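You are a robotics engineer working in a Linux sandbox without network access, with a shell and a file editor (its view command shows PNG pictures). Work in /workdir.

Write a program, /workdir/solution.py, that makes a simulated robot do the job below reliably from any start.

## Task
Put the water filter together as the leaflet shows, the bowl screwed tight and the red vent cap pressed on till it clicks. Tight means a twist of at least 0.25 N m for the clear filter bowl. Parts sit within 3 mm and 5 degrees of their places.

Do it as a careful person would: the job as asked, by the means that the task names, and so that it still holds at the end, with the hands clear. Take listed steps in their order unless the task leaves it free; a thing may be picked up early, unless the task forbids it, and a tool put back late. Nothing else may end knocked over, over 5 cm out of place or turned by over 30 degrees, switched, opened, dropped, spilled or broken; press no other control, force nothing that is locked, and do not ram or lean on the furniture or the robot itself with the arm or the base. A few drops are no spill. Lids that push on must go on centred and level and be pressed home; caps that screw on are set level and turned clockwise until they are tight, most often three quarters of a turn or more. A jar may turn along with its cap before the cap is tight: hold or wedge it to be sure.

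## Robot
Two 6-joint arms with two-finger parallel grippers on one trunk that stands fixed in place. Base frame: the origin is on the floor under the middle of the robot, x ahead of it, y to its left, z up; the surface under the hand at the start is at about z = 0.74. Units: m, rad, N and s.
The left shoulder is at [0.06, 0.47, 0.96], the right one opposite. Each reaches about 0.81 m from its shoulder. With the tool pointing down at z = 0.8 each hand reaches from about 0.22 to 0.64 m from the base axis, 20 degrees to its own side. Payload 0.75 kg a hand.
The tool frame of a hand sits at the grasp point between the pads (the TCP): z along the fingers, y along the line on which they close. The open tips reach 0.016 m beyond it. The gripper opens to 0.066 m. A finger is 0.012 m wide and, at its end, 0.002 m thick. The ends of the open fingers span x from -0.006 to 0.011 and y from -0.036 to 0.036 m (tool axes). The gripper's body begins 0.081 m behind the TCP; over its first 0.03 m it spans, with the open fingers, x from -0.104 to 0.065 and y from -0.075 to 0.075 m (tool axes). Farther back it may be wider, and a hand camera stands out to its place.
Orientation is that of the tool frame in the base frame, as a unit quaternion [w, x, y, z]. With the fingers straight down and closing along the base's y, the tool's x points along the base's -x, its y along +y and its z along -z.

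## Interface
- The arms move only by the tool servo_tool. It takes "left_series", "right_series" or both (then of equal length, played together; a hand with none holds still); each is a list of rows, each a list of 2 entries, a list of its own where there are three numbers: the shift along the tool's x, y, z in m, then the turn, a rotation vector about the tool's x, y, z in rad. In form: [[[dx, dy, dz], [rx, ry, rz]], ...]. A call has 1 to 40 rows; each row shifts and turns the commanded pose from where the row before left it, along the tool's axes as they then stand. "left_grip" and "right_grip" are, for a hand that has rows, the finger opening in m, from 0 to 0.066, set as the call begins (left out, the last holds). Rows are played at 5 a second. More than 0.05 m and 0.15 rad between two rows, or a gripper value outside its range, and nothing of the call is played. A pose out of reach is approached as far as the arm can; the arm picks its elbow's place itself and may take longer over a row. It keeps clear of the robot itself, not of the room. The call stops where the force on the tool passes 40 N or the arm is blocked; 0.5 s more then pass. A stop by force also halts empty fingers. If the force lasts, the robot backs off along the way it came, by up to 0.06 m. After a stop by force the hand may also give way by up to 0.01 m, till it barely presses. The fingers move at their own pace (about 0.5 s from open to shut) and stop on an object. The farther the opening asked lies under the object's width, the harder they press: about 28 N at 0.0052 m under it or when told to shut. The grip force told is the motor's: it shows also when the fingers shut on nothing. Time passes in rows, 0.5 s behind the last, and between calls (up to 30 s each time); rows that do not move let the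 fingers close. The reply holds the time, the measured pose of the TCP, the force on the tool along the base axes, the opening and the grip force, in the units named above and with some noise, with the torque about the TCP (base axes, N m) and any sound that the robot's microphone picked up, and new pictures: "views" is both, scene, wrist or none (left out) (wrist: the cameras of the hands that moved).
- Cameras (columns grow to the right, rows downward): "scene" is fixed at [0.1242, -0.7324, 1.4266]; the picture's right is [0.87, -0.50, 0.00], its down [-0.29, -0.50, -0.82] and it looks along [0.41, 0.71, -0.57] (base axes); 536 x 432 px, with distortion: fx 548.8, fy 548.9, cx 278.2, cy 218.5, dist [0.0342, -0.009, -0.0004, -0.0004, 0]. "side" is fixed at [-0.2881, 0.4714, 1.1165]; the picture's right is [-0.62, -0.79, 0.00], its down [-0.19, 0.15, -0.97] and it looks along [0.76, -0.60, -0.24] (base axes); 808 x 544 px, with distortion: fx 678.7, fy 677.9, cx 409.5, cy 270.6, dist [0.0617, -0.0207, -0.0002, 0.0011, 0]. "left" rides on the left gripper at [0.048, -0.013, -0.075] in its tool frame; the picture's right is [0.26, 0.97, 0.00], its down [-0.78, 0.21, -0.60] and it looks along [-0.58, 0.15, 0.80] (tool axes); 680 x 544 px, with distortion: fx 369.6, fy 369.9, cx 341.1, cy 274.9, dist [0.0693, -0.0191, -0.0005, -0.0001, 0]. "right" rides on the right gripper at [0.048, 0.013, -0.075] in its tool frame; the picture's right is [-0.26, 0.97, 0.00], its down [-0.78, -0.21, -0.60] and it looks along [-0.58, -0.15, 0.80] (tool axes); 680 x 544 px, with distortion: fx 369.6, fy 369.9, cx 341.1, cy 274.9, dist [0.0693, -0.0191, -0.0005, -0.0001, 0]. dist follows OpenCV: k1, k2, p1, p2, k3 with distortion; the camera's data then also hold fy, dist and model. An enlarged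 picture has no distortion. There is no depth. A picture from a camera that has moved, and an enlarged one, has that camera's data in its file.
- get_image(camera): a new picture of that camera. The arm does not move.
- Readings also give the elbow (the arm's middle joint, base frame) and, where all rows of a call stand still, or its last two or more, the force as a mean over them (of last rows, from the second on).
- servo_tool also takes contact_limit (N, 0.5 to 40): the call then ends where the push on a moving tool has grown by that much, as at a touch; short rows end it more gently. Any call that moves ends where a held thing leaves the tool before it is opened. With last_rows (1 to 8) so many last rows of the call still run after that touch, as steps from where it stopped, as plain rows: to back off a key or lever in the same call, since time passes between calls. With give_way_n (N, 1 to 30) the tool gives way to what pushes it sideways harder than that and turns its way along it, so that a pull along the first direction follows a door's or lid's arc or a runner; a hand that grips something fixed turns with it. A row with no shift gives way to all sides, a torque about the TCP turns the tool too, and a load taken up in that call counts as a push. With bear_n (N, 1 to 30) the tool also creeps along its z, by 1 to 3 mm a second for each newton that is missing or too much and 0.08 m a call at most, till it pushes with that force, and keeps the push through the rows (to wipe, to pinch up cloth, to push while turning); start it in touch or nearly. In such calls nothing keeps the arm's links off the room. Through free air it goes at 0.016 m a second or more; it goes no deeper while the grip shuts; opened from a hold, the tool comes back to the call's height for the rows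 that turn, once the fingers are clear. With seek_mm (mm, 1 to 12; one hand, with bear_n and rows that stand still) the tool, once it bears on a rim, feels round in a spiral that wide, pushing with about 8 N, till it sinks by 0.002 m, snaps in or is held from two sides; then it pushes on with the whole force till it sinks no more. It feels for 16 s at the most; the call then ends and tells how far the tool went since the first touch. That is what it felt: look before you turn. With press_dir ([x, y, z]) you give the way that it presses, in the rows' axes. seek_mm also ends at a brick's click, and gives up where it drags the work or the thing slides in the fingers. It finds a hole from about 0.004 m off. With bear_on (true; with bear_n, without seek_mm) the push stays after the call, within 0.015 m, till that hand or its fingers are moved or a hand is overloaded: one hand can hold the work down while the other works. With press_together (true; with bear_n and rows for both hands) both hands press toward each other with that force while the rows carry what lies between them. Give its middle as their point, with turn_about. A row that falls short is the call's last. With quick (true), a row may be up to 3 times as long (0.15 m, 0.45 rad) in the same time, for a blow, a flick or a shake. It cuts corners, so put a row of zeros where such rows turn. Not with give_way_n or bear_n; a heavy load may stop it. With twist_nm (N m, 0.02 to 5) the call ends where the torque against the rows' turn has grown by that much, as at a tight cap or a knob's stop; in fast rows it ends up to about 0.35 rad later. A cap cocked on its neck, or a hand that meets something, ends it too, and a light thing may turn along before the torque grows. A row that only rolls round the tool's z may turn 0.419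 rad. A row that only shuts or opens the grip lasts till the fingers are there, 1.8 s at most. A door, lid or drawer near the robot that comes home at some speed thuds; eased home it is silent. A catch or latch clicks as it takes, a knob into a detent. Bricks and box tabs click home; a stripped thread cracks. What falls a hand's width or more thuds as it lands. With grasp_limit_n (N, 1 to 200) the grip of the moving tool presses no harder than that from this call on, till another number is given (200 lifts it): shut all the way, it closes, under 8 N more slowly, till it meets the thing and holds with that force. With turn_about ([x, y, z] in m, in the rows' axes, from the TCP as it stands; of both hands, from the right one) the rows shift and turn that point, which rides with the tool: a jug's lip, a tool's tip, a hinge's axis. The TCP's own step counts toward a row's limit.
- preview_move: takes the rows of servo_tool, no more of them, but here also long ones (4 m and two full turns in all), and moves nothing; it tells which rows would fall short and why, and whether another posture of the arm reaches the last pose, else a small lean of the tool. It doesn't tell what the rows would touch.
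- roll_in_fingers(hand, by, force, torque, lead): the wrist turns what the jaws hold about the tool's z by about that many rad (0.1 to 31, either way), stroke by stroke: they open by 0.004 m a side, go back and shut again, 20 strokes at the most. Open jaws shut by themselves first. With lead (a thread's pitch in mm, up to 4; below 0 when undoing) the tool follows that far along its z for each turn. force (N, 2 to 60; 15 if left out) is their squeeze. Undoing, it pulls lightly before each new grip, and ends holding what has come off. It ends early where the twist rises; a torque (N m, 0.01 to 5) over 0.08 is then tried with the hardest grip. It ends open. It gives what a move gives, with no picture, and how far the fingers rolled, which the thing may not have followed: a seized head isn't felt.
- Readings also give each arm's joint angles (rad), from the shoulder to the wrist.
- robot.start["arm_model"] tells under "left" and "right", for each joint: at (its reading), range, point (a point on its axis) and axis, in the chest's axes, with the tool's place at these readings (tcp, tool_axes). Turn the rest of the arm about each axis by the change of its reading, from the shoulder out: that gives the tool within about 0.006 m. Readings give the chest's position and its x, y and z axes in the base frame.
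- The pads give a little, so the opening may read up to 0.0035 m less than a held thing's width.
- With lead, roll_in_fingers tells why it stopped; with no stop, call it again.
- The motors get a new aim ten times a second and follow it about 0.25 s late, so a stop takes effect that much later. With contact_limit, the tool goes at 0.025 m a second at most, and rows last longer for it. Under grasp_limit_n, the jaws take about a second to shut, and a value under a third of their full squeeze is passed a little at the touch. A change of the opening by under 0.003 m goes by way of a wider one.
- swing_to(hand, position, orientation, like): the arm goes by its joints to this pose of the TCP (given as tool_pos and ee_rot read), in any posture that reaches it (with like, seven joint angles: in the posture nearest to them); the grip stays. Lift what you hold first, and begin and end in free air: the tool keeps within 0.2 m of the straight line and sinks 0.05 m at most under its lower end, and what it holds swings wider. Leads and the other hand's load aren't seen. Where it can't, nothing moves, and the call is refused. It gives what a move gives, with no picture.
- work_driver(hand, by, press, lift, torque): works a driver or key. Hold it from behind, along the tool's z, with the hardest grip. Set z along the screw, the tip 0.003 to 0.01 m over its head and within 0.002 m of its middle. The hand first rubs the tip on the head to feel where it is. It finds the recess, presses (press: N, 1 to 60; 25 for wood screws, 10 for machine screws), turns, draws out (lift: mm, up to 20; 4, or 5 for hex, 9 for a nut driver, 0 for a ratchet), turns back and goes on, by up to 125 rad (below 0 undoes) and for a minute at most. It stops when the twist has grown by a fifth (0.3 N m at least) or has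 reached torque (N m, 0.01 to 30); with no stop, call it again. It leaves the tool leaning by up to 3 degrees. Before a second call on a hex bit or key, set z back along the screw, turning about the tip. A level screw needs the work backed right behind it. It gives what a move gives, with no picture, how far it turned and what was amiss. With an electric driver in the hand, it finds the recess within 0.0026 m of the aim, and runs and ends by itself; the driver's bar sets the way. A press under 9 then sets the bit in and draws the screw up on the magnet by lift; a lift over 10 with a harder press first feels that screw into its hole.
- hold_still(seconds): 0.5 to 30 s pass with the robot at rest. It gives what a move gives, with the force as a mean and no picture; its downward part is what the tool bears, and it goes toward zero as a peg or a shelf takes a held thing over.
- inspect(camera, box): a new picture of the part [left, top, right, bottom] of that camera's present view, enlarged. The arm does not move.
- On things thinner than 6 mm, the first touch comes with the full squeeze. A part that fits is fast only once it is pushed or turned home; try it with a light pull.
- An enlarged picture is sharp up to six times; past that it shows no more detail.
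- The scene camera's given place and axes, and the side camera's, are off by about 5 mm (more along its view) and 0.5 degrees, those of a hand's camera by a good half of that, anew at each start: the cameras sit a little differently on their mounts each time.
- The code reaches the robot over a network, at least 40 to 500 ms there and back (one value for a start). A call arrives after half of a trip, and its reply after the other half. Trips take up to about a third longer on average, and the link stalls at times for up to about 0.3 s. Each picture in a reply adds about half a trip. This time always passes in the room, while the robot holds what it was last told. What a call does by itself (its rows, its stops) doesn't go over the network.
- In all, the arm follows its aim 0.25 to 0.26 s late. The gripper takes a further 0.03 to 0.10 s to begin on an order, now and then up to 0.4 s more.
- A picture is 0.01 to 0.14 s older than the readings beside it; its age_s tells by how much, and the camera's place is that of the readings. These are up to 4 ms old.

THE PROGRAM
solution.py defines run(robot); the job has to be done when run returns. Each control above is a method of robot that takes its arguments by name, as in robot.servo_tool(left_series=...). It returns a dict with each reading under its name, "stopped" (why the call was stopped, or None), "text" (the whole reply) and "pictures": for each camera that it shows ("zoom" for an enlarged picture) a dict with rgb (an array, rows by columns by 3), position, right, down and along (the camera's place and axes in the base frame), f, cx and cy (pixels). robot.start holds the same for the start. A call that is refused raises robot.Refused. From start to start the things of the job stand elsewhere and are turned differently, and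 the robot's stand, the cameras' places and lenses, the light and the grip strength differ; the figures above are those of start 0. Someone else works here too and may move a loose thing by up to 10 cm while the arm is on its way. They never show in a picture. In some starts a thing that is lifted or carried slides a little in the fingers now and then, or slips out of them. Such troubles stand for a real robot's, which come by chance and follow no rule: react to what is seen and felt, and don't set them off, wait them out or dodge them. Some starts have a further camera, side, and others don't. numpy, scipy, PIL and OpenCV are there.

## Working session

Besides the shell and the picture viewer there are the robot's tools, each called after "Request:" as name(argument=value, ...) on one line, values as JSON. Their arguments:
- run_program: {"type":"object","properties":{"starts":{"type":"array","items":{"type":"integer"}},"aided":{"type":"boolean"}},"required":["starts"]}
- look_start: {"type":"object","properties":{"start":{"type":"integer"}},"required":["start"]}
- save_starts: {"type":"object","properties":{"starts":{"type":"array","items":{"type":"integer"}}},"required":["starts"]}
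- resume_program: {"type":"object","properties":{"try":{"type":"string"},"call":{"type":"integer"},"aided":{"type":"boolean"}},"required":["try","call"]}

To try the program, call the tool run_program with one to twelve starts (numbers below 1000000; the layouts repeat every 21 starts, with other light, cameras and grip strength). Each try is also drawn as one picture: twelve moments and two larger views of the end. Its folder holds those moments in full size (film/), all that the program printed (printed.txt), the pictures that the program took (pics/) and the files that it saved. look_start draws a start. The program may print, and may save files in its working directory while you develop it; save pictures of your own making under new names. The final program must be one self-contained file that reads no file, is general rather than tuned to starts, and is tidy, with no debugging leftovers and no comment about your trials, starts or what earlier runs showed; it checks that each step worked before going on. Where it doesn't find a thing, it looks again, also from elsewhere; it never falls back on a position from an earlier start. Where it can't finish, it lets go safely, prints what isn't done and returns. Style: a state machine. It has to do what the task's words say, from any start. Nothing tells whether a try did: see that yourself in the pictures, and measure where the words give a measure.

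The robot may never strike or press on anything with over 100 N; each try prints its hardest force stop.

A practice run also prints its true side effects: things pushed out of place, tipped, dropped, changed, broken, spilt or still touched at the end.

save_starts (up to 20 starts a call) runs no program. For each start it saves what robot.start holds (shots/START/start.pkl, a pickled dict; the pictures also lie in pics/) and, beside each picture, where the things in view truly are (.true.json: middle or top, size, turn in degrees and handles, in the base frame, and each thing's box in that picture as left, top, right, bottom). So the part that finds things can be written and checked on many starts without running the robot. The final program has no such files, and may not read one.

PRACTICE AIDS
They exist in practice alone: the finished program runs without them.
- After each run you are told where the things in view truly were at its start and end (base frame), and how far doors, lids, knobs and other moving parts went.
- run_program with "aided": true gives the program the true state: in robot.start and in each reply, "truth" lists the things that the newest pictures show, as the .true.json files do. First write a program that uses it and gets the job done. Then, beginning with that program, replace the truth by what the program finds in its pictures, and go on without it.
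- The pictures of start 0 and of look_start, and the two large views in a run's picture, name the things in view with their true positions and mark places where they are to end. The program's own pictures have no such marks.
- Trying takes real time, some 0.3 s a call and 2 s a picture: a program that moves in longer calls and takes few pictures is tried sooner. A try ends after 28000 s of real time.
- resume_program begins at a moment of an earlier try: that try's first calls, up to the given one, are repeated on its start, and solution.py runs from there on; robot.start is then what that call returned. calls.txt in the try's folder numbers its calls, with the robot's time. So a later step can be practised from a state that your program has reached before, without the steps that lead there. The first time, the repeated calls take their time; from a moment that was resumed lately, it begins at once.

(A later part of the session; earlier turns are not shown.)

```bash
cd /workdir; ls; wc -l src/*.py
```

```text
__pycache__
ba.py
build.sh
dev.py
e0.py
e1.py
e2.py
e3.py
e4.py
e5.py
e6.py
e7.py
e8.py
ed.py
exp1.py
lay.py
m.py
mont.py
pics
runs
shots
solution.py
src
start0
t1.py
t10.py
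t11.py
t12.py
t13.py
t14.py
t2.py
t3.py
t4.py
t5.py
t6.py
t7.py
t8.py
t9.py
tmp
  193 src/1_base.py
  260 src/2_vision.py
  312 src/3_scene.py
  195 src/4_arm.py
  305 src/5_room.py
  133 src/6_cell.py
  350 src/7_job.py
  161 src/debug.py
  225 src/v0.py
 2134 total
```

```bash
cd /workdir; cat src/1_base.py src/2_vision.py
```

```text
"""Assemble the water filter: seal ring, yellow and green cartridge, bowl, vent cap.

Outlines of the parts are fitted to the pictures. Every fit refines one joint estimate of where
the parts are and of how far the arms and cameras lie from their readings. A state machine picks
each part with a leaning hand, aligns it over the filter head, fits it and checks the result.
"""
import copy
from dataclasses import dataclass
from functools import lru_cache
from itertools import product

import cv2
import numpy as np
from scipy.ndimage import maximum_filter1d
from scipy.spatial import ConvexHull
from scipy.spatial.transform import Rotation

MM = 0.001
DEG = np.pi / 180
UP = np.array([0.0, 0.0, 1.0])
TABLE_Z = 0.74
WIDE_OPEN = 0.066
HANDS = ("left", "right")


def other_hand(hand):
    return "right" if hand == "left" else "left"


# ---------------------------------------------------------------- geometry

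def norm(vector):
    return float(np.linalg.norm(vector))


def unit(vector):
    return np.asarray(vector, float) / max(norm(vector), 1e-12)


def wrap(angle):
    return (angle + np.pi) % (2 * np.pi) - np.pi


def ramp(value, low, high):
    return np.clip((value - low) / (high - low), 0.0, 1.0)


def heading(azimuth):
    return np.array([np.cos(azimuth), np.sin(azimuth), 0.0])


def turn(vector):
    return cv2.Rodrigues(np.asarray(vector, float))[0]


def turn_vector(matrix):
    return Rotation.from_matrix(matrix).as_rotvec()


def turn_between(first, second):
    """The shortest rotation that takes one unit vector to another."""
    axis = np.cross(first, second)
    return turn(unit(axis) * np.arctan2(norm(axis), first @ second))


def pose(rotation=None, position=(0.0, 0.0, 0.0)):
    result = np.eye(4)
    if rotation is not None:
        result[:3, :3] = rotation
    result[:3, 3] = position
    return result


def nudge(vector):
    """The pose given by a rotation vector followed by a shift."""
    return pose(turn(vector[:3]), vector[3:6])


def about(point, rotation):
    return pose(rotation, point - rotation @ point)


def shifted(frame, shift):
    return pose(frame[:3, :3], frame[:3, 3] + shift)


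def inverse(frame):
    return pose(frame[:3, :3].T, -frame[:3, :3].T @ frame[:3, 3])


def apply(frame, points):
    return points @ frame[:3, :3].T + frame[:3, 3]


def tilt_of(frame):
    return float(np.arccos(np.clip(frame[2, 2], -1.0, 1.0)))


def lathe(profile, count=60):
    """Points of a round body, from (radius, height) pairs in mm."""
    angle = np.linspace(0, 2 * np.pi, count, endpoint=False)
    return MM * np.concatenate([np.column_stack([r * np.cos(angle), r * np.sin(angle), np.full(count, z)])
                                for r, z in profile])


def block(size, middle, radius=0.0):
    """Points of a box with rounded edges, from sizes in mm."""
    ball = np.zeros((1, 3))
    if radius:
        ball = radius * lathe([(np.cos(e), np.sin(e)) for e in np.linspace(-1.5, 1.5, 7)], 12)
    signs = np.array([[x, y, z] for x in (-1, 1) for y in (-1, 1) for z in (-1, 1)])
    corners = MM * (signs * (np.array(size) / 2 - radius) + middle)
    return (corners[:, None] + ball).reshape(-1, 3)


# ---------------------------------------------------------------- shapes

class Piece:
    """A convex piece of a thing. Its colour lies inside its outline, or outside if it is a hole."""

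    def __init__(self, points, colour=None, hole=False, solid=True):
        self.points, self.colour, self.hole = points, colour, hole
        self.planes = None
        if solid and not hole:
            self.planes = np.unique(ConvexHull(points).equations.round(7), axis=0)

    def hides(self, eye, points):
        """Whether the piece lies between the eye and each point, all in its own frame."""
        start = self.planes[:, :3] @ eye + self.planes[:, 3] + 0.4 * MM
        rate = (points - eye) @ self.planes[:, :3].T
        crossing = -start / np.where(np.abs(rate) < 1e-12, 1e-12, rate)
        enters = np.where(rate < 0, crossing, 0.0).max(1)
        leaves = np.where(rate >= 0, crossing, 1.0).min(1)
        return enters < np.minimum(leaves, 1.0)


@dataclass
class Shape:
    """A thing that stands on its origin, with z up its axis."""
    title: str
    colour: str
    radius: float
    height: float
    pieces: list


def cartridge(title, colour, height):
    profile = [(20.75, 0), (22, 1.25), (22, height - 1.25), (20.75, height)]
    return Shape(title, colour, 22 * MM, height * MM, [Piece(lathe(profile), colour)])


def finger(side, opening, whole):
    """The tip of a finger in the tool frame, or all of it."""
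    sections = [(16.5, -1.6, 8.4, 0.0, 1.7), (-12.0, -11.3, 14.8, 2.5, 11.8)]
    if whole:
        sections += [(-47.0, -26.0, 26.0, 2.5, 27.0), (-70.0, -24.0, 24.0, 2.5, 29.0)]
    return MM * np.array([[x, side * (opening / MM / 2 + y), z] for z, x0, x1, y0, y1 in sections
                          for x in (x0, x1) for y in (y0, y1)])


BLOCK_TOP = 29.4 * MM
NECK_TOP = 52.6 * MM
TUBE_TOP = 136.7 * MM
GLASS_TOP = 108.4 * MM
LEAFLET_WIDTH, LEAFLET_LEAN = 0.42, 0.152

SHAPES = {
    "head": Shape("filter head", "blue", 62 * MM, TUBE_TOP, [
        Piece(block((74.4, 99.3, 29.4), (0, 0, 14.7), 3.6), "blue"),
        Piece(lathe([(24.8, 29.4), (25.25, 40), (25.25, 50.4), (23.5, 52.6)]), "blue"),
        Piece(lathe([(5.03, 52.6), (5.03, 135.1), (3.4, 136.7)], 36), "white"),
        Piece(block((122, 24, 4), (0, 0, 2))),
        Piece(block((14, 186, 16), (0, 0, 13)))]),
    "ring": Shape("black seal ring", "black", 29.5 * MM, 8 * MM, [
        Piece(lathe([(29.2, 0), (29.46, 0.3), (29.46, 7.6), (29.2, 7.9)]), "black", solid=False),
        Piece(lathe([(25.76, 0.4)]), "black", hole=True),
        Piece(lathe([(25.76, 7.5)]), "black", hole=True)]),
    "yellow": cartridge("yellow softener cartridge", "yellow", 48),
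    "green": cartridge("green carbon cartridge", "green", 32),
    "bowl": Shape("clear filter bowl", "blue", 29.3 * MM, 118.5 * MM, [
        Piece(lathe([(29.7, 0), (30.05, 1), (30.05, 14), (29.7, 15.1)]), "blue"),
        Piece(lathe([(29.2, 15.1)]), "blue", hole=True),
        Piece(lathe([(29.2, 15.1), (29.2, 105.8), (26.6, 108.4)]), "glass"),
        Piece(lathe([(4.2, 108.4), (4.2, 117.8), (3.5, 118.5)], 36), "steel")]),
    "cap": Shape("red vent cap", "red", 9.2 * MM, 17 * MM, [
        Piece(lathe([(8.7, 0), (9.2, 2.5), (9.2, 12.5), (8.7, 14.5), (7.4, 16.9)], 48), "red")]),
    "leaflet": Shape("leaflet", "white", 0.21, 0.265, [
        Piece(MM * np.array([[x, y, z] for y in (-210, 210) for x, z in ((0, 0), (4, 0), (152, 265), (156, 265))]))]),
}
PARTS = ("ring", "yellow", "green", "bowl", "cap")

# On the head, the bowl's blue collar cannot be told from the blue neck: only glass and stud count there.
BOWL_ON_HEAD = [Piece(lathe([(30, 0), (30, 25)]))] + SHAPES["bowl"].pieces[2:]


# ---------------------------------------------------------------- pictures

TABLE_TINT = np.array([0.07, -0.13])
WORK_AREA = (0.22, 0.80, -0.56, 0.56)


def sample(image, pixels):
    grid = np.ascontiguousarray(pixels.reshape(len(pixels), -1, 2), np.float32)
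    values = cv2.remap(image, grid, None, cv2.INTER_LINEAR, borderMode=cv2.BORDER_REPLICATE)
    return values.reshape(pixels.shape[:-1] + image.shape[2:])


def table_grid(step, area=WORK_AREA):
    x, y = np.meshgrid(np.arange(area[0], area[1], step), np.arange(area[2], area[3], step), indexing="ij")
    return np.column_stack([x.ravel(), y.ravel(), np.full(x.size, TABLE_Z)])


class View:
    """A picture with its camera, and the camera's colour cast taken out."""

    def __init__(self, camera, picture, joints=None, cast=None):
        self.camera, self.joints = camera, joints
        self.rgb = np.asarray(picture["rgb"], np.float32)
        self.size = np.array(self.rgb.shape[1::-1])
        u, _, vt = np.linalg.svd(np.column_stack([picture[key] for key in ("right", "down", "along")]))
        self.read_pose = pose(u @ vt, picture["position"])
        self.focal = np.array([picture["f"], picture.get("fy", picture["f"])], float)
        self.centre = np.array([picture["cx"], picture["cy"]], float)
        self.dist = np.asarray(picture.get("dist", np.zeros(5)), float)
        self.white = max(float(np.percentile(self.rgb[::4, ::4].max(2), 80)), 60.0)
        self.maps = {}
        self.cast = np.zeros(2)
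        self.cast = self.table_cast() if cast is None else cast

    def table_cast(self):
        pixels = self.pixels(apply(inverse(self.read_pose), table_grid(0.01, (0.28, 0.58, -0.4, 0.4))))
        colours = sample(self.rgb, pixels)[self.contains(pixels)]
        colours = colours[colours.max(1) > 0.55 * self.white]
        if len(colours) < 50:
            return np.zeros(2)
        return np.clip(np.median(np.column_stack(self.tint(colours)), axis=0) - TABLE_TINT, -0.12, 0.12)

    def pixels(self, points):
        """Project points that are given in the camera's frame."""
        depth = np.maximum(points[..., 2], 0.005)
        x, y = points[..., 0] / depth, points[..., 1] / depth
        k1, k2, p1, p2, k3 = self.dist
        r2 = np.minimum(x * x + y * y, 2.0)
        scale = 1 + r2 * (k1 + r2 * (k2 + r2 * k3))
        u = x * scale + 2 * p1 * x * y + p2 * (r2 + 2 * x * x)
        v = y * scale + p1 * (r2 + 2 * y * y) + 2 * p2 * x * y
        return np.stack([u, v], -1) * self.focal + self.centre

    def contains(self, pixels, margin=0.0):
        return ((pixels >= margin) & (pixels <= self.size - 1 - margin)).all(-1)

    def tint(self, rgb):
        """Red and blue against green, as logarithms."""
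        logs = np.log(np.maximum(rgb, 0.0) + 6.0)
        return logs[..., 0] - logs[..., 1] - self.cast[0], logs[..., 2] - logs[..., 1] - self.cast[1]

    def likeness(self, colour, rgb):
        red, blue = self.tint(rgb)
        light = rgb.max(-1) / self.white
        if colour == "blue":
            return ramp(blue - 0.5 * red, 0.17, 0.31)
        if colour == "yellow":
            return ramp(-blue, 0.35, 0.6) * ramp(red, -0.05, 0.1) * ramp(-red, -0.7, -0.5)
        if colour == "green":
            return ramp(-red - np.maximum(blue, 0), 0.1, 0.25) * ramp(-blue, -0.1, 0.0)
        if colour == "red":
            return ramp(red, 0.36, 0.58) * ramp(blue, -0.7, -0.5)
        if colour == "table":
            return ramp(-np.hypot(red - TABLE_TINT[0], blue - TABLE_TINT[1]), -0.095, -0.05)
        grey = ramp(-np.hypot(red, blue), -0.45, -0.3)
        if colour == "black":
            return ramp(-light, -0.42, -0.3) * grey
        return ramp(light, 0.35, 0.5) * grey

    def colour_map(self, colour):
        if colour not in self.maps:
            smooth = cv2.GaussianBlur(self.rgb, (0, 0), 2.0 if colour == "table" else 0.6)
            self.maps[colour] = self.likeness(colour, smooth).astype(np.float32)
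        return self.maps[colour]


@dataclass
class Outline:
    """Samples along the visible outline of a piece, with outward normals and the width of printed stripes."""
    colour: str
    points: np.ndarray
    pixels: np.ndarray
    normals: np.ndarray
    stripe: float


def hull(points):
    """The convex outline of points in a camera's frame: their order, and their directions."""
    flat = points[:, :2] / np.maximum(points[:, 2:], 0.005)
    order = cv2.convexHull((flat * 1000).astype(np.float32), returnPoints=False)[:, 0]
    return order, flat[order]


def depth_within(polygon, flat):
    edge = np.roll(polygon, -1, 0) - polygon
    length = np.linalg.norm(edge, axis=1)
    real = length > 1e-6
    inward = np.column_stack([-edge[real, 1], edge[real, 0]]) / length[real, None]
    return (flat @ inward.T - (polygon[real] * inward).sum(1)).min(1)


def trace_piece(view, piece, placed):
    order, flat = hull(apply(placed, piece.points))
    order, flat = np.append(order, order[0]), np.vstack([flat, flat[:1]])
    along = np.append(0, np.cumsum(np.linalg.norm(np.diff(flat, axis=0), axis=1))) * view.focal[0]
    count = int(np.clip(along[-1] / 4.0, 30, 300))
    at = (np.arange(count) + 0.5) * along[-1] / count
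    index = np.searchsorted(along, at) - 1
    share = (at - along[index]) / (along[index + 1] - along[index])
    step = piece.points[order[index + 1]] - piece.points[order[index]]
    points = piece.points[order[index]] + share[:, None] * step
    pixels = view.pixels(apply(placed, points))
    tangent = view.pixels(apply(placed, points + 0.01 * step)) - pixels
    tangent /= np.linalg.norm(tangent, axis=1, keepdims=True) + 1e-12
    return points, pixels, tangent[:, ::-1] * ([-1, 1] if piece.hole else [1, -1])


def trace(view, pieces, placed, others=(), masks=()):
    """The visible outlines of pieces. Others are (piece, pose) pairs that may hide them; masks always do."""
    around = [(piece, placed) for piece in pieces] + list(others)
    hulls = [hull(apply(frame, piece.points))[1] for piece, frame in around]
    outlines = []
    for piece in pieces:
        if piece.colour is None or apply(placed, piece.points)[:, 2].min() < 0.01:
            continue
        points, pixels, normals = trace_piece(view, piece, placed)
        seen = apply(placed, points)
        flat = seen[:, :2] / seen[:, 2:]
        keep = view.contains(pixels, 5)
        for mask in masks:
            keep &= depth_within(mask, flat) * view.focal[0] < -3
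        for (other, frame), polygon in zip(around, hulls):
            own = other in pieces
            if other is piece or not keep.any():
                continue
            inside = depth_within(polygon, flat) * view.focal[0]
            if other.hole:
                if piece.hole and own:
                    keep &= inside > 0
            elif other.colour == piece.colour and not (own and piece.hole):
                keep &= inside < -2
            elif other.planes is not None and (own or other.colour != "glass") and (inside > 0).any():
                back = inverse(frame)
                keep &= ~other.hides(back[:3, 3], apply(back, seen))
        if keep.sum() >= 3:
            stripe = 2 * MM * view.focal[0] / seen[:, 2].mean() if piece.colour in ("yellow", "green") else 0.0
            outlines.append(Outline(piece.colour, points[keep], pixels[keep], normals[keep], stripe))
    return outlines


def find_edges(view, outline, reach):
    """For each sample, how far along its normal the colour ends, and how clearly."""
    step = max(0.5, reach / 16)
    stripe = int(outline.stripe / step / 2)
    span = int(reach / step) + int(np.ceil(4.0 / step)) + 2 * stripe + 1
    offsets = np.arange(-span, span + 1) * step
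    normals = outline.normals[:, None, None]
    grid = (outline.pixels[:, None, None] + offsets[:, None, None] * normals
            + np.array([-1.3, 0, 1.3])[:, None] * normals[..., ::-1] * [1, -1])
    kernel = cv2.getGaussianKernel(9, max(0.7 / step, 0.6))
    profile = cv2.sepFilter2D(sample(view.rgb, grid).mean(2), -1, kernel, np.ones(1), borderType=cv2.BORDER_REPLICATE)
    slope = np.linalg.norm(np.gradient(profile, axis=1), axis=2) / step
    gap = max(round(2.5 / step), 1)
    if outline.colour == "glass":
        red, blue = view.tint(profile)
        quality = ramp(np.roll(blue - red, gap, 1) - np.roll(blue - red, -gap, 1), 0.005, 0.04) * slope / (slope + 2)
        quality *= 1 - np.roll(view.likeness("blue", profile), gap, 1)
    elif outline.colour == "steel":
        quality = slope / (slope + 8)
    else:
        like = maximum_filter1d(view.likeness(outline.colour, profile), 2 * stripe + 1, axis=1)
        beyond = np.roll(like, -gap - stripe, 1) * (0.4 if outline.colour == "white" else 1.0)
        quality = np.roll(like, gap + stripe, 1) * (1 - beyond) * slope / (slope + 4)
    quality *= (slope >= np.roll(slope, 1, 1)) & (slope > np.roll(slope, -1, 1)) & (np.abs(offsets) <= reach)
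    best = (quality * np.exp(-0.7 * (offsets / reach) ** 2)).argmax(1).clip(1, len(offsets) - 2)
    rows = np.arange(len(best))
    before, peak, after = (slope[rows, best + k] for k in (-1, 0, 1))
    fraction = 0.5 * (before - after) / np.minimum(before - 2 * peak + after, -1e-6)
    weight = quality[rows, best]
    return offsets[best] + step * fraction.clip(-0.5, 0.5), np.where(weight > 0.2, weight, 0.0)


def best_shift(view, outlines, reach):
    """The shift in the picture that lays the outlines best round their colours."""
    steps = np.linspace(-reach, reach, 2 * int(min(reach / 1.5, 25)) + 1)
    shifts = np.stack(np.meshgrid(steps, steps), -1).reshape(-1, 1, 2)
    gap = max(steps[1] - steps[0], 2.0)
    score = -0.5 * np.linalg.norm(shifts[:, 0], axis=1) / reach
    for outline in outlines:
        if outline.colour not in ("white", "glass", "steel"):
            image = view.colour_map(outline.colour)
            inner = sample(image, outline.pixels - gap * outline.normals + shifts)
            outer = sample(image, outline.pixels + gap * outline.normals + shifts)
            score += (inner * (1 - outer)).sum(1)
    return shifts[score.argmax(), 0]


@dataclass
class Fit:
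    change: np.ndarray
    covariance: np.ndarray
    support: float
    count: int
    surprise: float


def slopes(function, at):
    value = function(at)
    return value, np.stack([(function(at + 1e-6 * e) - value) / 1e-6 for e in np.eye(len(at))], -1)


def fit_outline(view, outlines_at, placed, prior):
    """Refine a body's pose in the camera's frame. The change and its prior are in the body's frame."""
    change = np.zeros(6)
    outlines = outlines_at(placed)
    if sum(len(o.points) for o in outlines) < 12:
        return None
    points = np.concatenate([o.points for o in outlines])
    _, motion = slopes(lambda c: view.pixels(apply(placed @ nudge(c), points)), change)
    mean = motion.mean(0)
    spread = np.sqrt(np.trace(mean @ prior @ mean.T))
    if spread > 2.5:
        shift = best_shift(view, outlines, min(3 * spread + 3, 150))
        change = prior @ mean.T @ np.linalg.solve(mean @ prior @ mean.T + np.eye(2), shift)
    widest = np.sqrt(np.einsum("nij,jk,nik->n", motion, prior, motion).max())
    size = np.ptp(np.concatenate([o.pixels for o in outlines]), axis=0).max()
    first = np.clip(min(2.5 * widest, 0.15 * size), 3, 30)
    information = np.linalg.inv(prior)
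    for reach in np.append(np.geomspace(first, 2.5, 3 + int(first / 5)), 2.5):
        outlines = outlines_at(placed @ nudge(change))
        if not outlines:
            return None
        points, pixels, normals = (np.concatenate([getattr(o, key) for o in outlines])
                                   for key in ("points", "pixels", "normals"))
        offset, weight = np.concatenate([find_edges(view, o, reach) for o in outlines], axis=1)
        edges = pixels + offset[:, None] * normals
        miss, jacobian = slopes(lambda c: ((view.pixels(apply(placed @ nudge(c), points)) - edges) * normals).sum(1), change)
        step = np.zeros(6)
        for scale in np.geomspace(reach, max(reach / 3, 1.0), 6):
            trust = weight / (1 + ((miss + jacobian @ step) / scale) ** 2) ** 2 / scale ** 2
            total = jacobian.T @ (jacobian * trust[:, None]) + information
            step = -np.linalg.solve(total, jacobian.T @ (trust * miss) + information @ change)
        change = change + step
    good = (weight > 0) & (np.abs(miss + jacobian @ step) < 1.3)
    plain = np.concatenate([np.full(len(o.points), o.colour not in ("glass", "steel")) for o in outlines])
    counted = good | plain if plain.sum() >= 12 else np.ones(len(good), bool)
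    return Fit(change, np.linalg.inv(total), good.sum() / counted.sum(), int(good.sum()),
               float(np.sqrt(change @ information @ change)))
```

```bash
cd /workdir; cat src/3_scene.py src/4_arm.py
```

```text
# ---------------------------------------------------------------- what is where

ON_TABLE = np.array([0.001, 0.001, 1e-4, 0.008, 0.008, 0.0001])
IN_HAND = np.array([0.04, 0.04, 1e-4, 0.001, 0.001, 0.001])
ON_HEAD = np.array([0.003, 0.003, 1e-4, 0.0003, 0.0003, 0.0004])
FIT_NOISE = np.array([0.002, 0.002, 0.002, 0.00015, 0.00015, 0.00015])


class Scene:
    """One Gaussian estimate of the things' poses and of the errors of the arms and cameras.

    Each block of six numbers is a small rotation and shift, or six joint offsets.
    """

    def __init__(self, arms):
        self.arms = arms
        sigmas = {}
        for hand in HANDS:
            sigmas[hand, "base"] = [0.010] * 3 + [0.006] * 3
            sigmas[hand, "joints"] = [0.012] * 3 + [0.03] * 3
            sigmas[hand, "mount"] = [0.015] * 3 + [0.003] * 3
            sigmas[hand, "fingers"] = [0.004] * 3 + [0.002, 0.002, 0.003]
        for camera in ("scene", "side"):
            sigmas[camera, "mount"] = [0.007] * 3 + [0.004, 0.004, 0.008]
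        for name in SHAPES:
            sigmas[name] = ON_TABLE
        self.blocks = {key: np.arange(6 * i, 6 * i + 6) for i, key in enumerate(sigmas)}
        self.state = np.zeros(6 * len(sigmas))
        self.covariance = np.diag(np.concatenate(list(sigmas.values())) ** 2)
        self.anchors = {}

    def put(self, name, frame, sigma, parent=None):
        """Start a thing's estimate afresh: in the room, on another thing or in a hand."""
        index = self.blocks[name]
        self.anchors[name] = parent, frame
        self.state[index] = 0.0
        self.covariance[index, :] = self.covariance[:, index] = 0.0
        self.covariance[index, index] = np.square(sigma)

    def copy(self):
        other = copy.copy(self)
        other.state, other.covariance, other.anchors = self.state.copy(), self.covariance.copy(), dict(self.anchors)
        return other

    def forget(self, name):
        self.anchors.pop(name, None)

    def loosen(self, key, sigma):
        index = self.blocks[key]
        self.covariance[index, index] += np.square(sigma)

    def parent(self, name):
        return self.anchors[name][0]

    def local(self, name):
        return self.anchors[name][1] @ nudge(self.state[self.blocks[name]])

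    def arm_error(self, hand, joints, state):
        error = about(np.array([0.5, 0.0, 0.8]), turn(state[self.blocks[hand, "base"]][:3]))
        error[:3, 3] += state[self.blocks[hand, "base"]][3:]
        _, points, axes = self.arms[hand].chain(joints)
        for point, axis, offset in zip(points, axes, state[self.blocks[hand, "joints"]]):
            error = error @ about(point, turn(axis * offset))
        return error

    def camera_pose(self, view, state=None):
        state = self.state if state is None else state
        mounted = view.read_pose @ nudge(state[self.blocks[view.camera, "mount"]])
        if view.camera in HANDS:
            return self.arm_error(view.camera, view.joints, state) @ mounted
        return mounted

    def tool_error(self, hand, state):
        camera = self.arms[hand].camera
        return (camera @ nudge(state[self.blocks[hand, "mount"]]) @ inverse(camera)
                @ nudge(state[self.blocks[hand, "fingers"]]))

    def pose_of(self, name, state=None):
        """The true pose of a thing, or of a hand's tool."""
        state = self.state if state is None else state
        if name in HANDS:
            arm = self.arms[name]
            return self.arm_error(name, arm.joints, state) @ arm.tool @ self.tool_error(name, state)
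        parent, frame = self.anchors[name]
        frame = frame @ nudge(state[self.blocks[name]])
        return frame if parent is None else self.pose_of(parent, state) @ frame

    def tool_at(self, hand, joints):
        return self.arm_error(hand, joints, self.state) @ self.arms[hand].chain(joints)[0] @ self.tool_error(hand, self.state)

    def reading_for(self, hand, goal, near):
        """The joint angles that read so when the tool is truly at the goal, or None."""
        joints = near
        tool_error = inverse(self.tool_error(hand, self.state))
        for _ in range(3):
            joints = self.arms[hand].solve(inverse(self.arm_error(hand, joints, self.state)) @ goal @ tool_error, near)
        return joints

    def relative(self, view, name, state):
        """The pose of a thing in the frame of the camera that took the view."""
        hand = view.camera
        if hand in HANDS and (name == hand or (name not in HANDS and self.parent(name) == hand)):
            tool = inverse(self.arms[hand].camera) @ nudge(state[self.blocks[hand, "fingers"]])
            return tool if name == hand else tool @ self.anchors[name][1] @ nudge(state[self.blocks[name]])
        return inverse(self.camera_pose(view, state)) @ self.pose_of(name, state)

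    def involved(self, view, name):
        owners = {view.camera}
        while name is not None:
            owners.add(name)
            name = None if name in HANDS else self.parent(name)
        return np.concatenate([index for key, index in self.blocks.items() if key in owners or key[0] in owners])

    def finger_masks(self, view):
        if view.camera not in HANDS:
            return []
        tool = self.relative(view, view.camera, self.state)
        gap = self.arms[view.camera].opening
        return [hull(apply(tool, finger(side, gap, True)))[1] for side in (-1, 1)]

    def surroundings(self, view, name):
        others = []
        for other in self.anchors:
            if other != name:
                frame = self.relative(view, other, self.state)
                others += [(piece, frame) for piece in SHAPES[other].pieces
                           if apply(frame, piece.points)[:, 2].min() > 0.005]
        return others

    def measure(self, view, name, pieces=None):
        """Fit a thing's outline in a view. Returns the fit, and what accept() needs, or None."""
        index = self.involved(view, name)
        placed = self.relative(view, name, self.state)
        back = inverse(placed)

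        def moved(values):
            state = self.state.copy()
            state[index] = values
            step = back @ self.relative(view, name, state)
            skew = (step - step.T) / 2
            return np.array([skew[2, 1], skew[0, 2], skew[1, 0], *step[:3, 3]])

        pieces = pieces or (BOWL_ON_HEAD if (name, self.parent(name)) == ("bowl", "head") else SHAPES[name].pieces)
        others, masks = [], []
        if name not in HANDS:
            others, masks = self.surroundings(view, name), self.finger_masks(view)
        if not trace(view, pieces, placed, others, masks):
            return None
        link = slopes(moved, self.state[index])[1]
        prior = link @ self.covariance[np.ix_(index, index)] @ link.T + np.diag(FIT_NOISE ** 2)
        if name not in HANDS and self.parent(name) != view.camera:
            shake = slopes(lambda c: apply(back @ nudge(c), placed[:3, 3]), np.zeros(6))[1]
            prior[3:, 3:] += shake @ np.diag([0.0008 ** 2] * 3 + [0.0002 ** 2] * 3) @ shake.T
        fit = fit_outline(view, lambda frame: trace(view, pieces, frame, others, masks), placed, prior)
        return fit and (fit, self.covariance[:, index] @ link.T @ np.linalg.inv(prior), prior)

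    def accept(self, fit, gain, prior):
        self.state += gain @ fit.change
        self.covariance -= gain @ (prior - fit.covariance) @ gain.T
        self.covariance = (self.covariance + self.covariance.T) / 2

    def observe(self, view, name, pieces=None, surprise=5.5):
        """Take in a view of a thing, if its outline is there as expected."""
        result = self.measure(view, name, pieces)
        support = 0.35 if name in HANDS else 0.45 if name == "cap" else 0.55
        if result and result[0].support >= support and result[0].count >= 14 and result[0].surprise < surprise:
            self.accept(*result)
            return True
        return False

    def track(self, view, name, slack):
        """Take in a view of a thing that may have moved by about the slack since it was last seen."""
        if self.observe(view, name, surprise=3.5):
            return True
        before = self.covariance.copy()
        self.loosen(name, slack)
        if self.observe(view, name):
            return True
        self.covariance = before
        return False

    def observe_fingers(self, view):
        tips = [Piece(finger(side, self.arms[view.camera].opening, False), "black") for side in (-1, 1)]
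        return self.observe(view, view.camera, tips)


def probe_points(name, places, eye):
    """For a thing stood at each place: points that show its colour, and points just clear of it."""
    shape = SHAPES[name]
    toward = (eye - places) * [1, 1, 0]
    toward /= np.linalg.norm(toward, axis=1, keepdims=True) + 1e-9
    r, h = shape.radius / MM, shape.height / MM

    def arc(radius, height, first, last, count):
        return [(radius * np.cos(a), radius * np.sin(a), height) for a in np.linspace(first, last, count) * DEG]

    if name == "head":
        inner = arc(33, 26, 0, 330, 12) + arc(33, 8, -60, 60, 3) + arc(20, 48, -90, 90, 5)
        outer = arc(80, 0, -75, 75, 6) + arc(75, 30, 90, 270, 8)
    elif name == "ring":
        inner = arc(27.6, 4, 0, 340, 18)
        outer = arc(39, 0, -75, 75, 6) + arc(39, 8, 105, 255, 6) + arc(12, 4, 0, 300, 6)
    elif name == "bowl":
        inner = arc(29.5, 7, -70, 70, 9)
        outer = arc(38, 0, -90, 90, 7) + arc(29, 32, -50, 50, 5)
    else:
        inner = arc(0.7 * r, 0.2 * h, -90, 90, 5) + arc(0.7 * r, 0.85 * h, 0, 300, 6)
        outer = arc(r + 7, 0, -90, 90, 5) + arc(r + 7, h, 90, 270, 5)
    axes = np.stack([toward, np.cross(UP, toward), np.broadcast_to(UP, toward.shape)], 1)
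    return [places[:, None] + MM * np.array(points) @ axes for points in (inner, outer)]


def likely_places(scene, view, name):
    """The places on the table where a view most looks like the thing standing upright."""
    image = view.colour_map(SHAPES[name].colour).copy()
    covers = scene.finger_masks(view)
    for other in {"leaflet", "head"} & set(scene.anchors) - {name}:
        if other == "leaflet" or name == "bowl":
            frame = scene.relative(view, other, scene.state)
            covers += [hull(apply(frame, piece.points))[1] for piece in SHAPES[other].pieces]
    for polygon in covers:
        corners = view.pixels(np.column_stack([polygon, np.ones(len(polygon))]))
        cv2.fillConvexPoly(image, corners.clip(-30000, 30000).astype(np.int32), 0.0)
    camera = scene.camera_pose(view)
    places = table_grid(0.006 if name == "head" else 0.0035)
    places = places[view.contains(view.pixels(apply(inverse(camera), places)))]
    if not len(places):
        return []
    scores = []
    for some in np.array_split(places, len(places) // 10000 + 1):
        inner, outer = (view.pixels(apply(inverse(camera), points)) for points in probe_points(name, some, camera[:3, 3]))
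        scores.append((sample(image, inner) * view.contains(inner)).mean(1) - sample(image, outer).mean(1))
    score = np.concatenate(scores)
    found = []
    while len(found) < 4 and score.max() > 0.3:
        found.append((float(score.max()), places[score.argmax()]))
        score[np.linalg.norm(places - found[-1][1], axis=1) < 0.03] = 0.0
    return found


def stands_free(scene, name, place):
    """Whether a thing could stand at a place, given the leaflet and the head."""
    if "leaflet" in scene.anchors:
        x, y, _ = apply(inverse(scene.pose_of("leaflet")), place)
        if x > 0 and abs(y) < LEAFLET_WIDTH / 2:
            return False
    if name != "head" and "head" in scene.anchors:
        return norm(place - scene.pose_of("head")[:3, 3]) > 0.03 + SHAPES[name].radius
    return True


def find_upright(scene, views, name):
    """Look for a thing anywhere on the table, and take it into the scene if its outline fits."""
    scene.forget(name)
    trials = []
    for view in views:
        for score, place in likely_places(scene, view, name):
            if not stands_free(scene, name, place):
                continue
            for yaw in np.arange(-75, 90, 30) * DEG if name == "head" else [0.0]:
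                sigma = np.array([1e-4, 1e-4, 0.25, 0.006, 0.006, 1e-4]) if name == "head" else ON_TABLE * [1, 1, 1, 0.4, 0.4, 1]
                scene.put(name, pose(turn(yaw * UP), place), sigma)
                result = scene.measure(view, name)
                if result and result[0].support > 0.55 and result[0].count >= 14:
                    trials.append((result[0].support + score, view, scene.local(name), sigma))
                scene.forget(name)
    if not trials:
        return False
    _, view, frame, sigma = max(trials, key=lambda trial: trial[0])
    scene.put(name, frame, sigma)
    result = scene.measure(view, name)
    scene.put(name, frame @ nudge(result[0].change * [0, 0, 1, 1, 1, 0]), sigma * [1, 1, 0.3, 6, 6, 1])
    if not scene.observe(view, name):
        scene.forget(name)
    return name in scene.anchors


def find_leaflet(scene, views):
    """Place the leaflet so that the table's colour ends at its foot and sides, in all views."""
    across = np.linspace(-0.2, 0.2, 15)
    slope = np.array([LEAFLET_LEAN, 0, SHAPES["leaflet"].height])
    face = np.array([share * slope + [0, y, 0] for share in (0.02, 0.05, 0.2, 0.5) for y in across])
    clear = np.array([[x, y, 0] for x in (-0.008, -0.02) for y in across]
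                     + [share * slope + [0, y, 0] for share in (0.0, 0.05, 0.1, 0.2) for y in (-0.222, 0.222, -0.235, 0.235)])

    def scores(options):
        cos, sin = np.cos(options[:, 2:]), np.sin(options[:, 2:])
        total = np.zeros(len(options))
        for view in views:
            back = inverse(scene.camera_pose(view))
            light = 1 - view.colour_map("black")
            image = (2 * view.colour_map("table") - 1) * light
            for points, sign in ((face, -1), (clear, 1)):
                x, y, z = points.T
                room = np.stack([options[:, :1] + cos * x - sin * y, options[:, 1:2] + sin * x + cos * y,
                                 np.broadcast_to(TABLE_Z + z, (len(options), len(z)))], -1)
                pixels = view.pixels(apply(back, room))
                total += sign * (sample(image, pixels) * view.contains(pixels)).mean(1)
        return total

    def lattice(*axes):
        return np.stack(np.meshgrid(*axes), -1).reshape(-1, 3)

    options = lattice(np.arange(0.42, 0.8, 0.015), np.arange(-0.5, 0.51, 0.04), np.arange(-72, 73, 6) * DEG)
    best = options[scores(options).argmax()]
    for size in (1.0, 0.4):
        steps = np.linspace(-size, size, 11)
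        options = best + lattice(0.02 * steps, 0.05 * steps, 6 * DEG * steps)
        best = options[scores(options).argmax()]
    scene.put("leaflet", pose(turn(best[2] * UP), [best[0], best[1], TABLE_Z]), ON_TABLE)


# ---------------------------------------------------------------- the arms

def about_y(angle):
    c, s = np.cos(angle), np.sin(angle)
    return np.array([[c, 0, s], [0, 1, 0], [-s, 0, c]])


def about_z(angle):
    c, s = np.cos(angle), np.sin(angle)
    return np.array([[c, -s, 0], [s, c, 0], [0, 0, 1]])


def leaning(azimuth, lean):
    """The tool's orientation with level jaws, leaning from straight down toward an azimuth."""
    return about_z(azimuth) @ about_y(np.pi - lean)


class Arm:
    """Kinematics and motion of one arm, in the terms of its own readings.

    The joints are waist, shoulder, elbow, forearm roll, wrist pitch and tool roll.
    """

    REAL_JOINTS = [0, 1, 3, 4, 5, 6]
    LEVERS = np.array([0.6, 0.6, 0.45, 0.12, 0.2, 0.08])
    LAG = np.array([[-0.003, 0.0027, -0.016, -0.002, -0.005, -0.003], [0.0025, 0.0035, -0.002, 0.004, 0.002, 0.002]])
    SHOULDER_LAG_PER_REACH = np.array([-0.08, -0.02])
    STIFFNESS = np.array([43.0, 265.0, 227.0, 10.4, 37.0, 10.4])

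    def __init__(self, robot, hand):
        self.robot, self.hand = robot, hand
        model = robot.start["arm_model"][hand]
        self.side = 1 if hand == "left" else -1
        self.signs = np.array([-self.side, 1, 1, -self.side, 1, -self.side])
        points = np.array(model["point"]) + robot.start["chest position"]
        self.shoulder = points[1]
        upper = points[3] - points[1]
        self.lengths = norm(upper), norm(points[5] - points[3]), norm(np.subtract(model["tcp"], model["point"][5]))
        self.crook = np.arccos(unit(upper)[2]) * np.sign(upper[:2] @ (points[5] - points[1])[:2]) - model["at"][1]
        self.limits = np.sort(np.array(model["range"])[self.REAL_JOINTS] * self.signs[:, None], axis=1)
        self.read(robot.start)
        self.command, self.synced = self.tool, False
        self.bias = np.zeros(3)
        self.camera_poses, self.sounds = [], []

    def read(self, reply):
        w, x, y, z = reply[self.hand + "_ee_rot"]
        self.tool = pose(Rotation.from_quat([x, y, z, w]).as_matrix(), reply[self.hand + "_tool_pos"])
        self.opening = reply[self.hand + "_opening"]
        self.squeeze = reply[self.hand + "_grip_force"]
        self.force = np.array(reply[self.hand + "_force"])
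        self.torque = np.array(reply[self.hand + "_wrist_torque"])
        self.joints = self.refine(np.array(reply[self.hand + "_joint angles"])[self.REAL_JOINTS] * self.signs, self.tool)

    def note_camera(self, view):
        """Average where the hand's camera is read to be in the tool frame."""
        self.camera_poses.append(inverse(self.tool) @ view.read_pose)
        mean = np.mean(self.camera_poses, axis=0)
        u, _, vt = np.linalg.svd(mean[:3, :3])
        self.camera = pose(u @ vt, mean[:3, 3])

    def chain(self, joints):
        """The tool's pose, and a point on each joint's axis with its direction."""
        waist = about_z(joints[0])
        elbow = self.shoulder + self.lengths[0] * (waist @ about_y(joints[1] + self.crook))[:, 2]
        forearm = waist @ about_y(joints[1] + joints[2]) @ about_z(joints[3])
        wrist = elbow + self.lengths[1] * forearm[:, 2]
        tool = forearm @ about_y(joints[4]) @ about_z(joints[5])
        points = np.array([self.shoulder, self.shoulder, elbow, wrist, wrist, wrist])
        axes = np.array([UP, waist[:, 1], waist[:, 1], forearm[:, 2], forearm[:, 1], tool[:, 2]])
        return pose(tool, wrist + self.lengths[2] * tool[:, 2]), points, axes

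    def jacobian(self, joints):
        tool, points, axes = self.chain(joints)
        return tool, np.vstack([np.cross(axes, tool[:3, 3] - points).T, axes.T])

    def refine(self, joints, goal):
        """Joint angles close to the given ones that put the tool at the goal."""
        weight = np.array([1, 1, 1, 0.2, 0.2, 0.2])
        for _ in range(4):
            tool, jacobian = self.jacobian(joints)
            error = weight * np.append(goal[:3, 3] - tool[:3, 3], turn_vector(goal[:3, :3] @ tool[:3, :3].T))
            jacobian = jacobian * weight[:, None]
            joints = joints + np.linalg.solve(jacobian.T @ jacobian + 2e-4 * np.eye(6), jacobian.T @ error)
        return joints

    def stretch(self, goal):
        """How far the wrist is from the shoulder, as a share of the arm's length."""
        return norm(goal[:3, 3] - self.lengths[2] * goal[:3, 2] - self.shoulder) / sum(self.lengths[:2])

    def solve(self, goal, near=None):
        """Joint angles for a tool pose; of the two wrist postures, the one nearer to the given angles."""
        upper, fore, hand = self.lengths
        reach = goal[:3, 3] - hand * goal[:3, 2] - self.shoulder
        distance = np.clip(norm(reach), 0.05, upper + fore - 1e-4)
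        waist = np.arctan2(reach[1], reach[0])
        slant = np.arctan2(norm(reach[:2]), reach[2])
        first = slant - np.arccos((upper ** 2 + distance ** 2 - fore ** 2) / (2 * upper * distance))
        second = slant + np.arccos(np.clip((fore ** 2 + distance ** 2 - upper ** 2) / (2 * fore * distance), -1, 1))
        wrist = (about_z(waist) @ about_y(second)).T @ goal[:3, :3]
        options = []
        for sign in (1, -1):
            roll = np.arctan2(sign * wrist[1, 2], sign * wrist[0, 2])
            pitch = sign * np.arccos(np.clip(wrist[2, 2], -1, 1))
            rest = (about_z(roll) @ about_y(pitch)).T @ wrist
            shoulder = first - self.crook
            options.append(np.array([waist, shoulder, second - shoulder, roll, pitch, np.arctan2(rest[1, 0], rest[0, 0])]))
        near = np.zeros(6) if near is None else near
        return min(options, key=lambda q: np.abs(q - near)[[3, 5]].sum() + 10 * (self.margin(q) < 0))

    def margin(self, joints):
        return float(min((joints - self.limits[:, 0]).min(), (self.limits[:, 1] - joints).min()))

    def path(self, first, last, step):
        """Joint angles along which the grasp point goes straight and the wrist turns evenly."""
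        start, end = self.chain(first)[0], self.chain(last)[0]
        count = max(norm(end[:3, 3] - start[:3, 3]) / step, np.abs(last - first).max() / min(8 * step, 0.16),
                    norm(turn_vector(start[:3, :3].T @ end[:3, :3])) / min(6 * step, 0.11), 1)
        path = []
        for share in np.linspace(0, 1, int(np.ceil(count)) + 1)[1:]:
            joints = first + share * (last - first)
            for _ in range(3):
                tool, jacobian = self.jacobian(joints)
                error = start[:3, 3] + share * (end[:3, 3] - start[:3, 3]) - tool[:3, 3]
                joints[:3] += np.linalg.solve(jacobian[:3, :3].T @ jacobian[:3, :3] + 1e-3 * np.eye(3), jacobian[:3, :3].T @ error)
            path.append(joints)
        return path

    def sync(self):
        """Make sure of the commanded pose, by swinging to where the tool already is."""
        joints = self.joints + self.lags(self.joints).mean(0)
        goal = self.chain(joints)[0]
        like = np.insert(joints * self.signs, 2, 0.0)
        try:
            self.read(self.robot.swing_to(hand=self.hand, position=goal[:3, 3].round(4).tolist(), like=like.tolist(),
                                          orientation=np.roll(Rotation.from_matrix(goal[:3, :3]).as_quat(), 1).tolist()))
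        except self.robot.Refused:
            return
        self.command, self.synced = goal, True

    def play(self, commands, **options):
        """Send tool poses as rows, and keep track of the commanded pose."""
        rows, poses = [], []
        current = self.command
        for target in commands:
            step = inverse(current) @ target
            count = int(max(norm(step[:3, 3]) / 0.045, norm(turn_vector(step[:3, :3])) / 0.14)) + 1
            for left in range(count, 0, -1):
                step = inverse(current) @ target
                shift, vector = (step[:3, 3] / left).round(4), (turn_vector(step[:3, :3]) / left).round(4)
                rows.append([shift.tolist(), vector.tolist()])
                current = current @ pose(turn(vector), shift)
                poses.append(current)
        for first in range(0, len(rows), 40):
            reply = self.robot.servo_tool(**{self.hand + "_series": rows[first:first + 40]}, **options)
            self.read(reply)
            self.command = poses[:first + 40][-1]
            self.sounds += [line for line in reply["text"].splitlines() if line.startswith("heard")]
            if reply["stopped"] or "out of reach" in reply["text"]:
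                self.command, self.synced = self.tool, False
                break
        return reply

    def lags(self, joints):
        """How far the aims must lie from the joints to keep them turning backward, and forward."""
        lags = self.LAG.copy()
        lags[:, 1] += self.SHOULDER_LAG_PER_REACH * norm((self.chain(joints)[1][3] - self.shoulder)[:2])
        return lags

    def follow(self, path, **options):
        """Move along joint angles, leading each joint by what its friction holds it back, then relax."""
        before, aims = self.joints, []
        forward, started = np.zeros(6, bool), np.zeros(6, bool)
        for joints in path:
            moving = np.abs(joints - before) * self.LEVERS > 0.15 * MM
            forward = np.where(moving, joints > before, forward)
            started |= moving
            before = np.where(moving, joints, before)
            lags = self.lags(joints)
            aims.append(joints + np.where(started, np.where(forward, lags[1], lags[0]), lags.mean(0)))
        aims += [aims[-1], aims[-1], path[-1] + lags.mean(0)]
        return self.play([self.chain(aim)[0] for aim in aims], **options)

    def push(self, force, **options):
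        """Press straight down on what the tool touches, by aiming each joint beyond where it stands."""
        strained = self.jacobian(self.joints)[1][:3].T @ (-force * UP) / self.STIFFNESS
        lags = self.lags(self.joints)
        beyond = strained + (lags[1] - lags[0]) / 2 * np.clip(strained / 0.002, -1, 1)
        aims = [self.joints + lags.mean(0) + share * beyond for share in (0.5, 0.75, 1, 1, 1)]
        return self.play([self.chain(aim)[0] for aim in aims], **options)

    def grip(self, opening):
        return self.play([self.command] * 2, **{self.hand + "_grip": opening})
```

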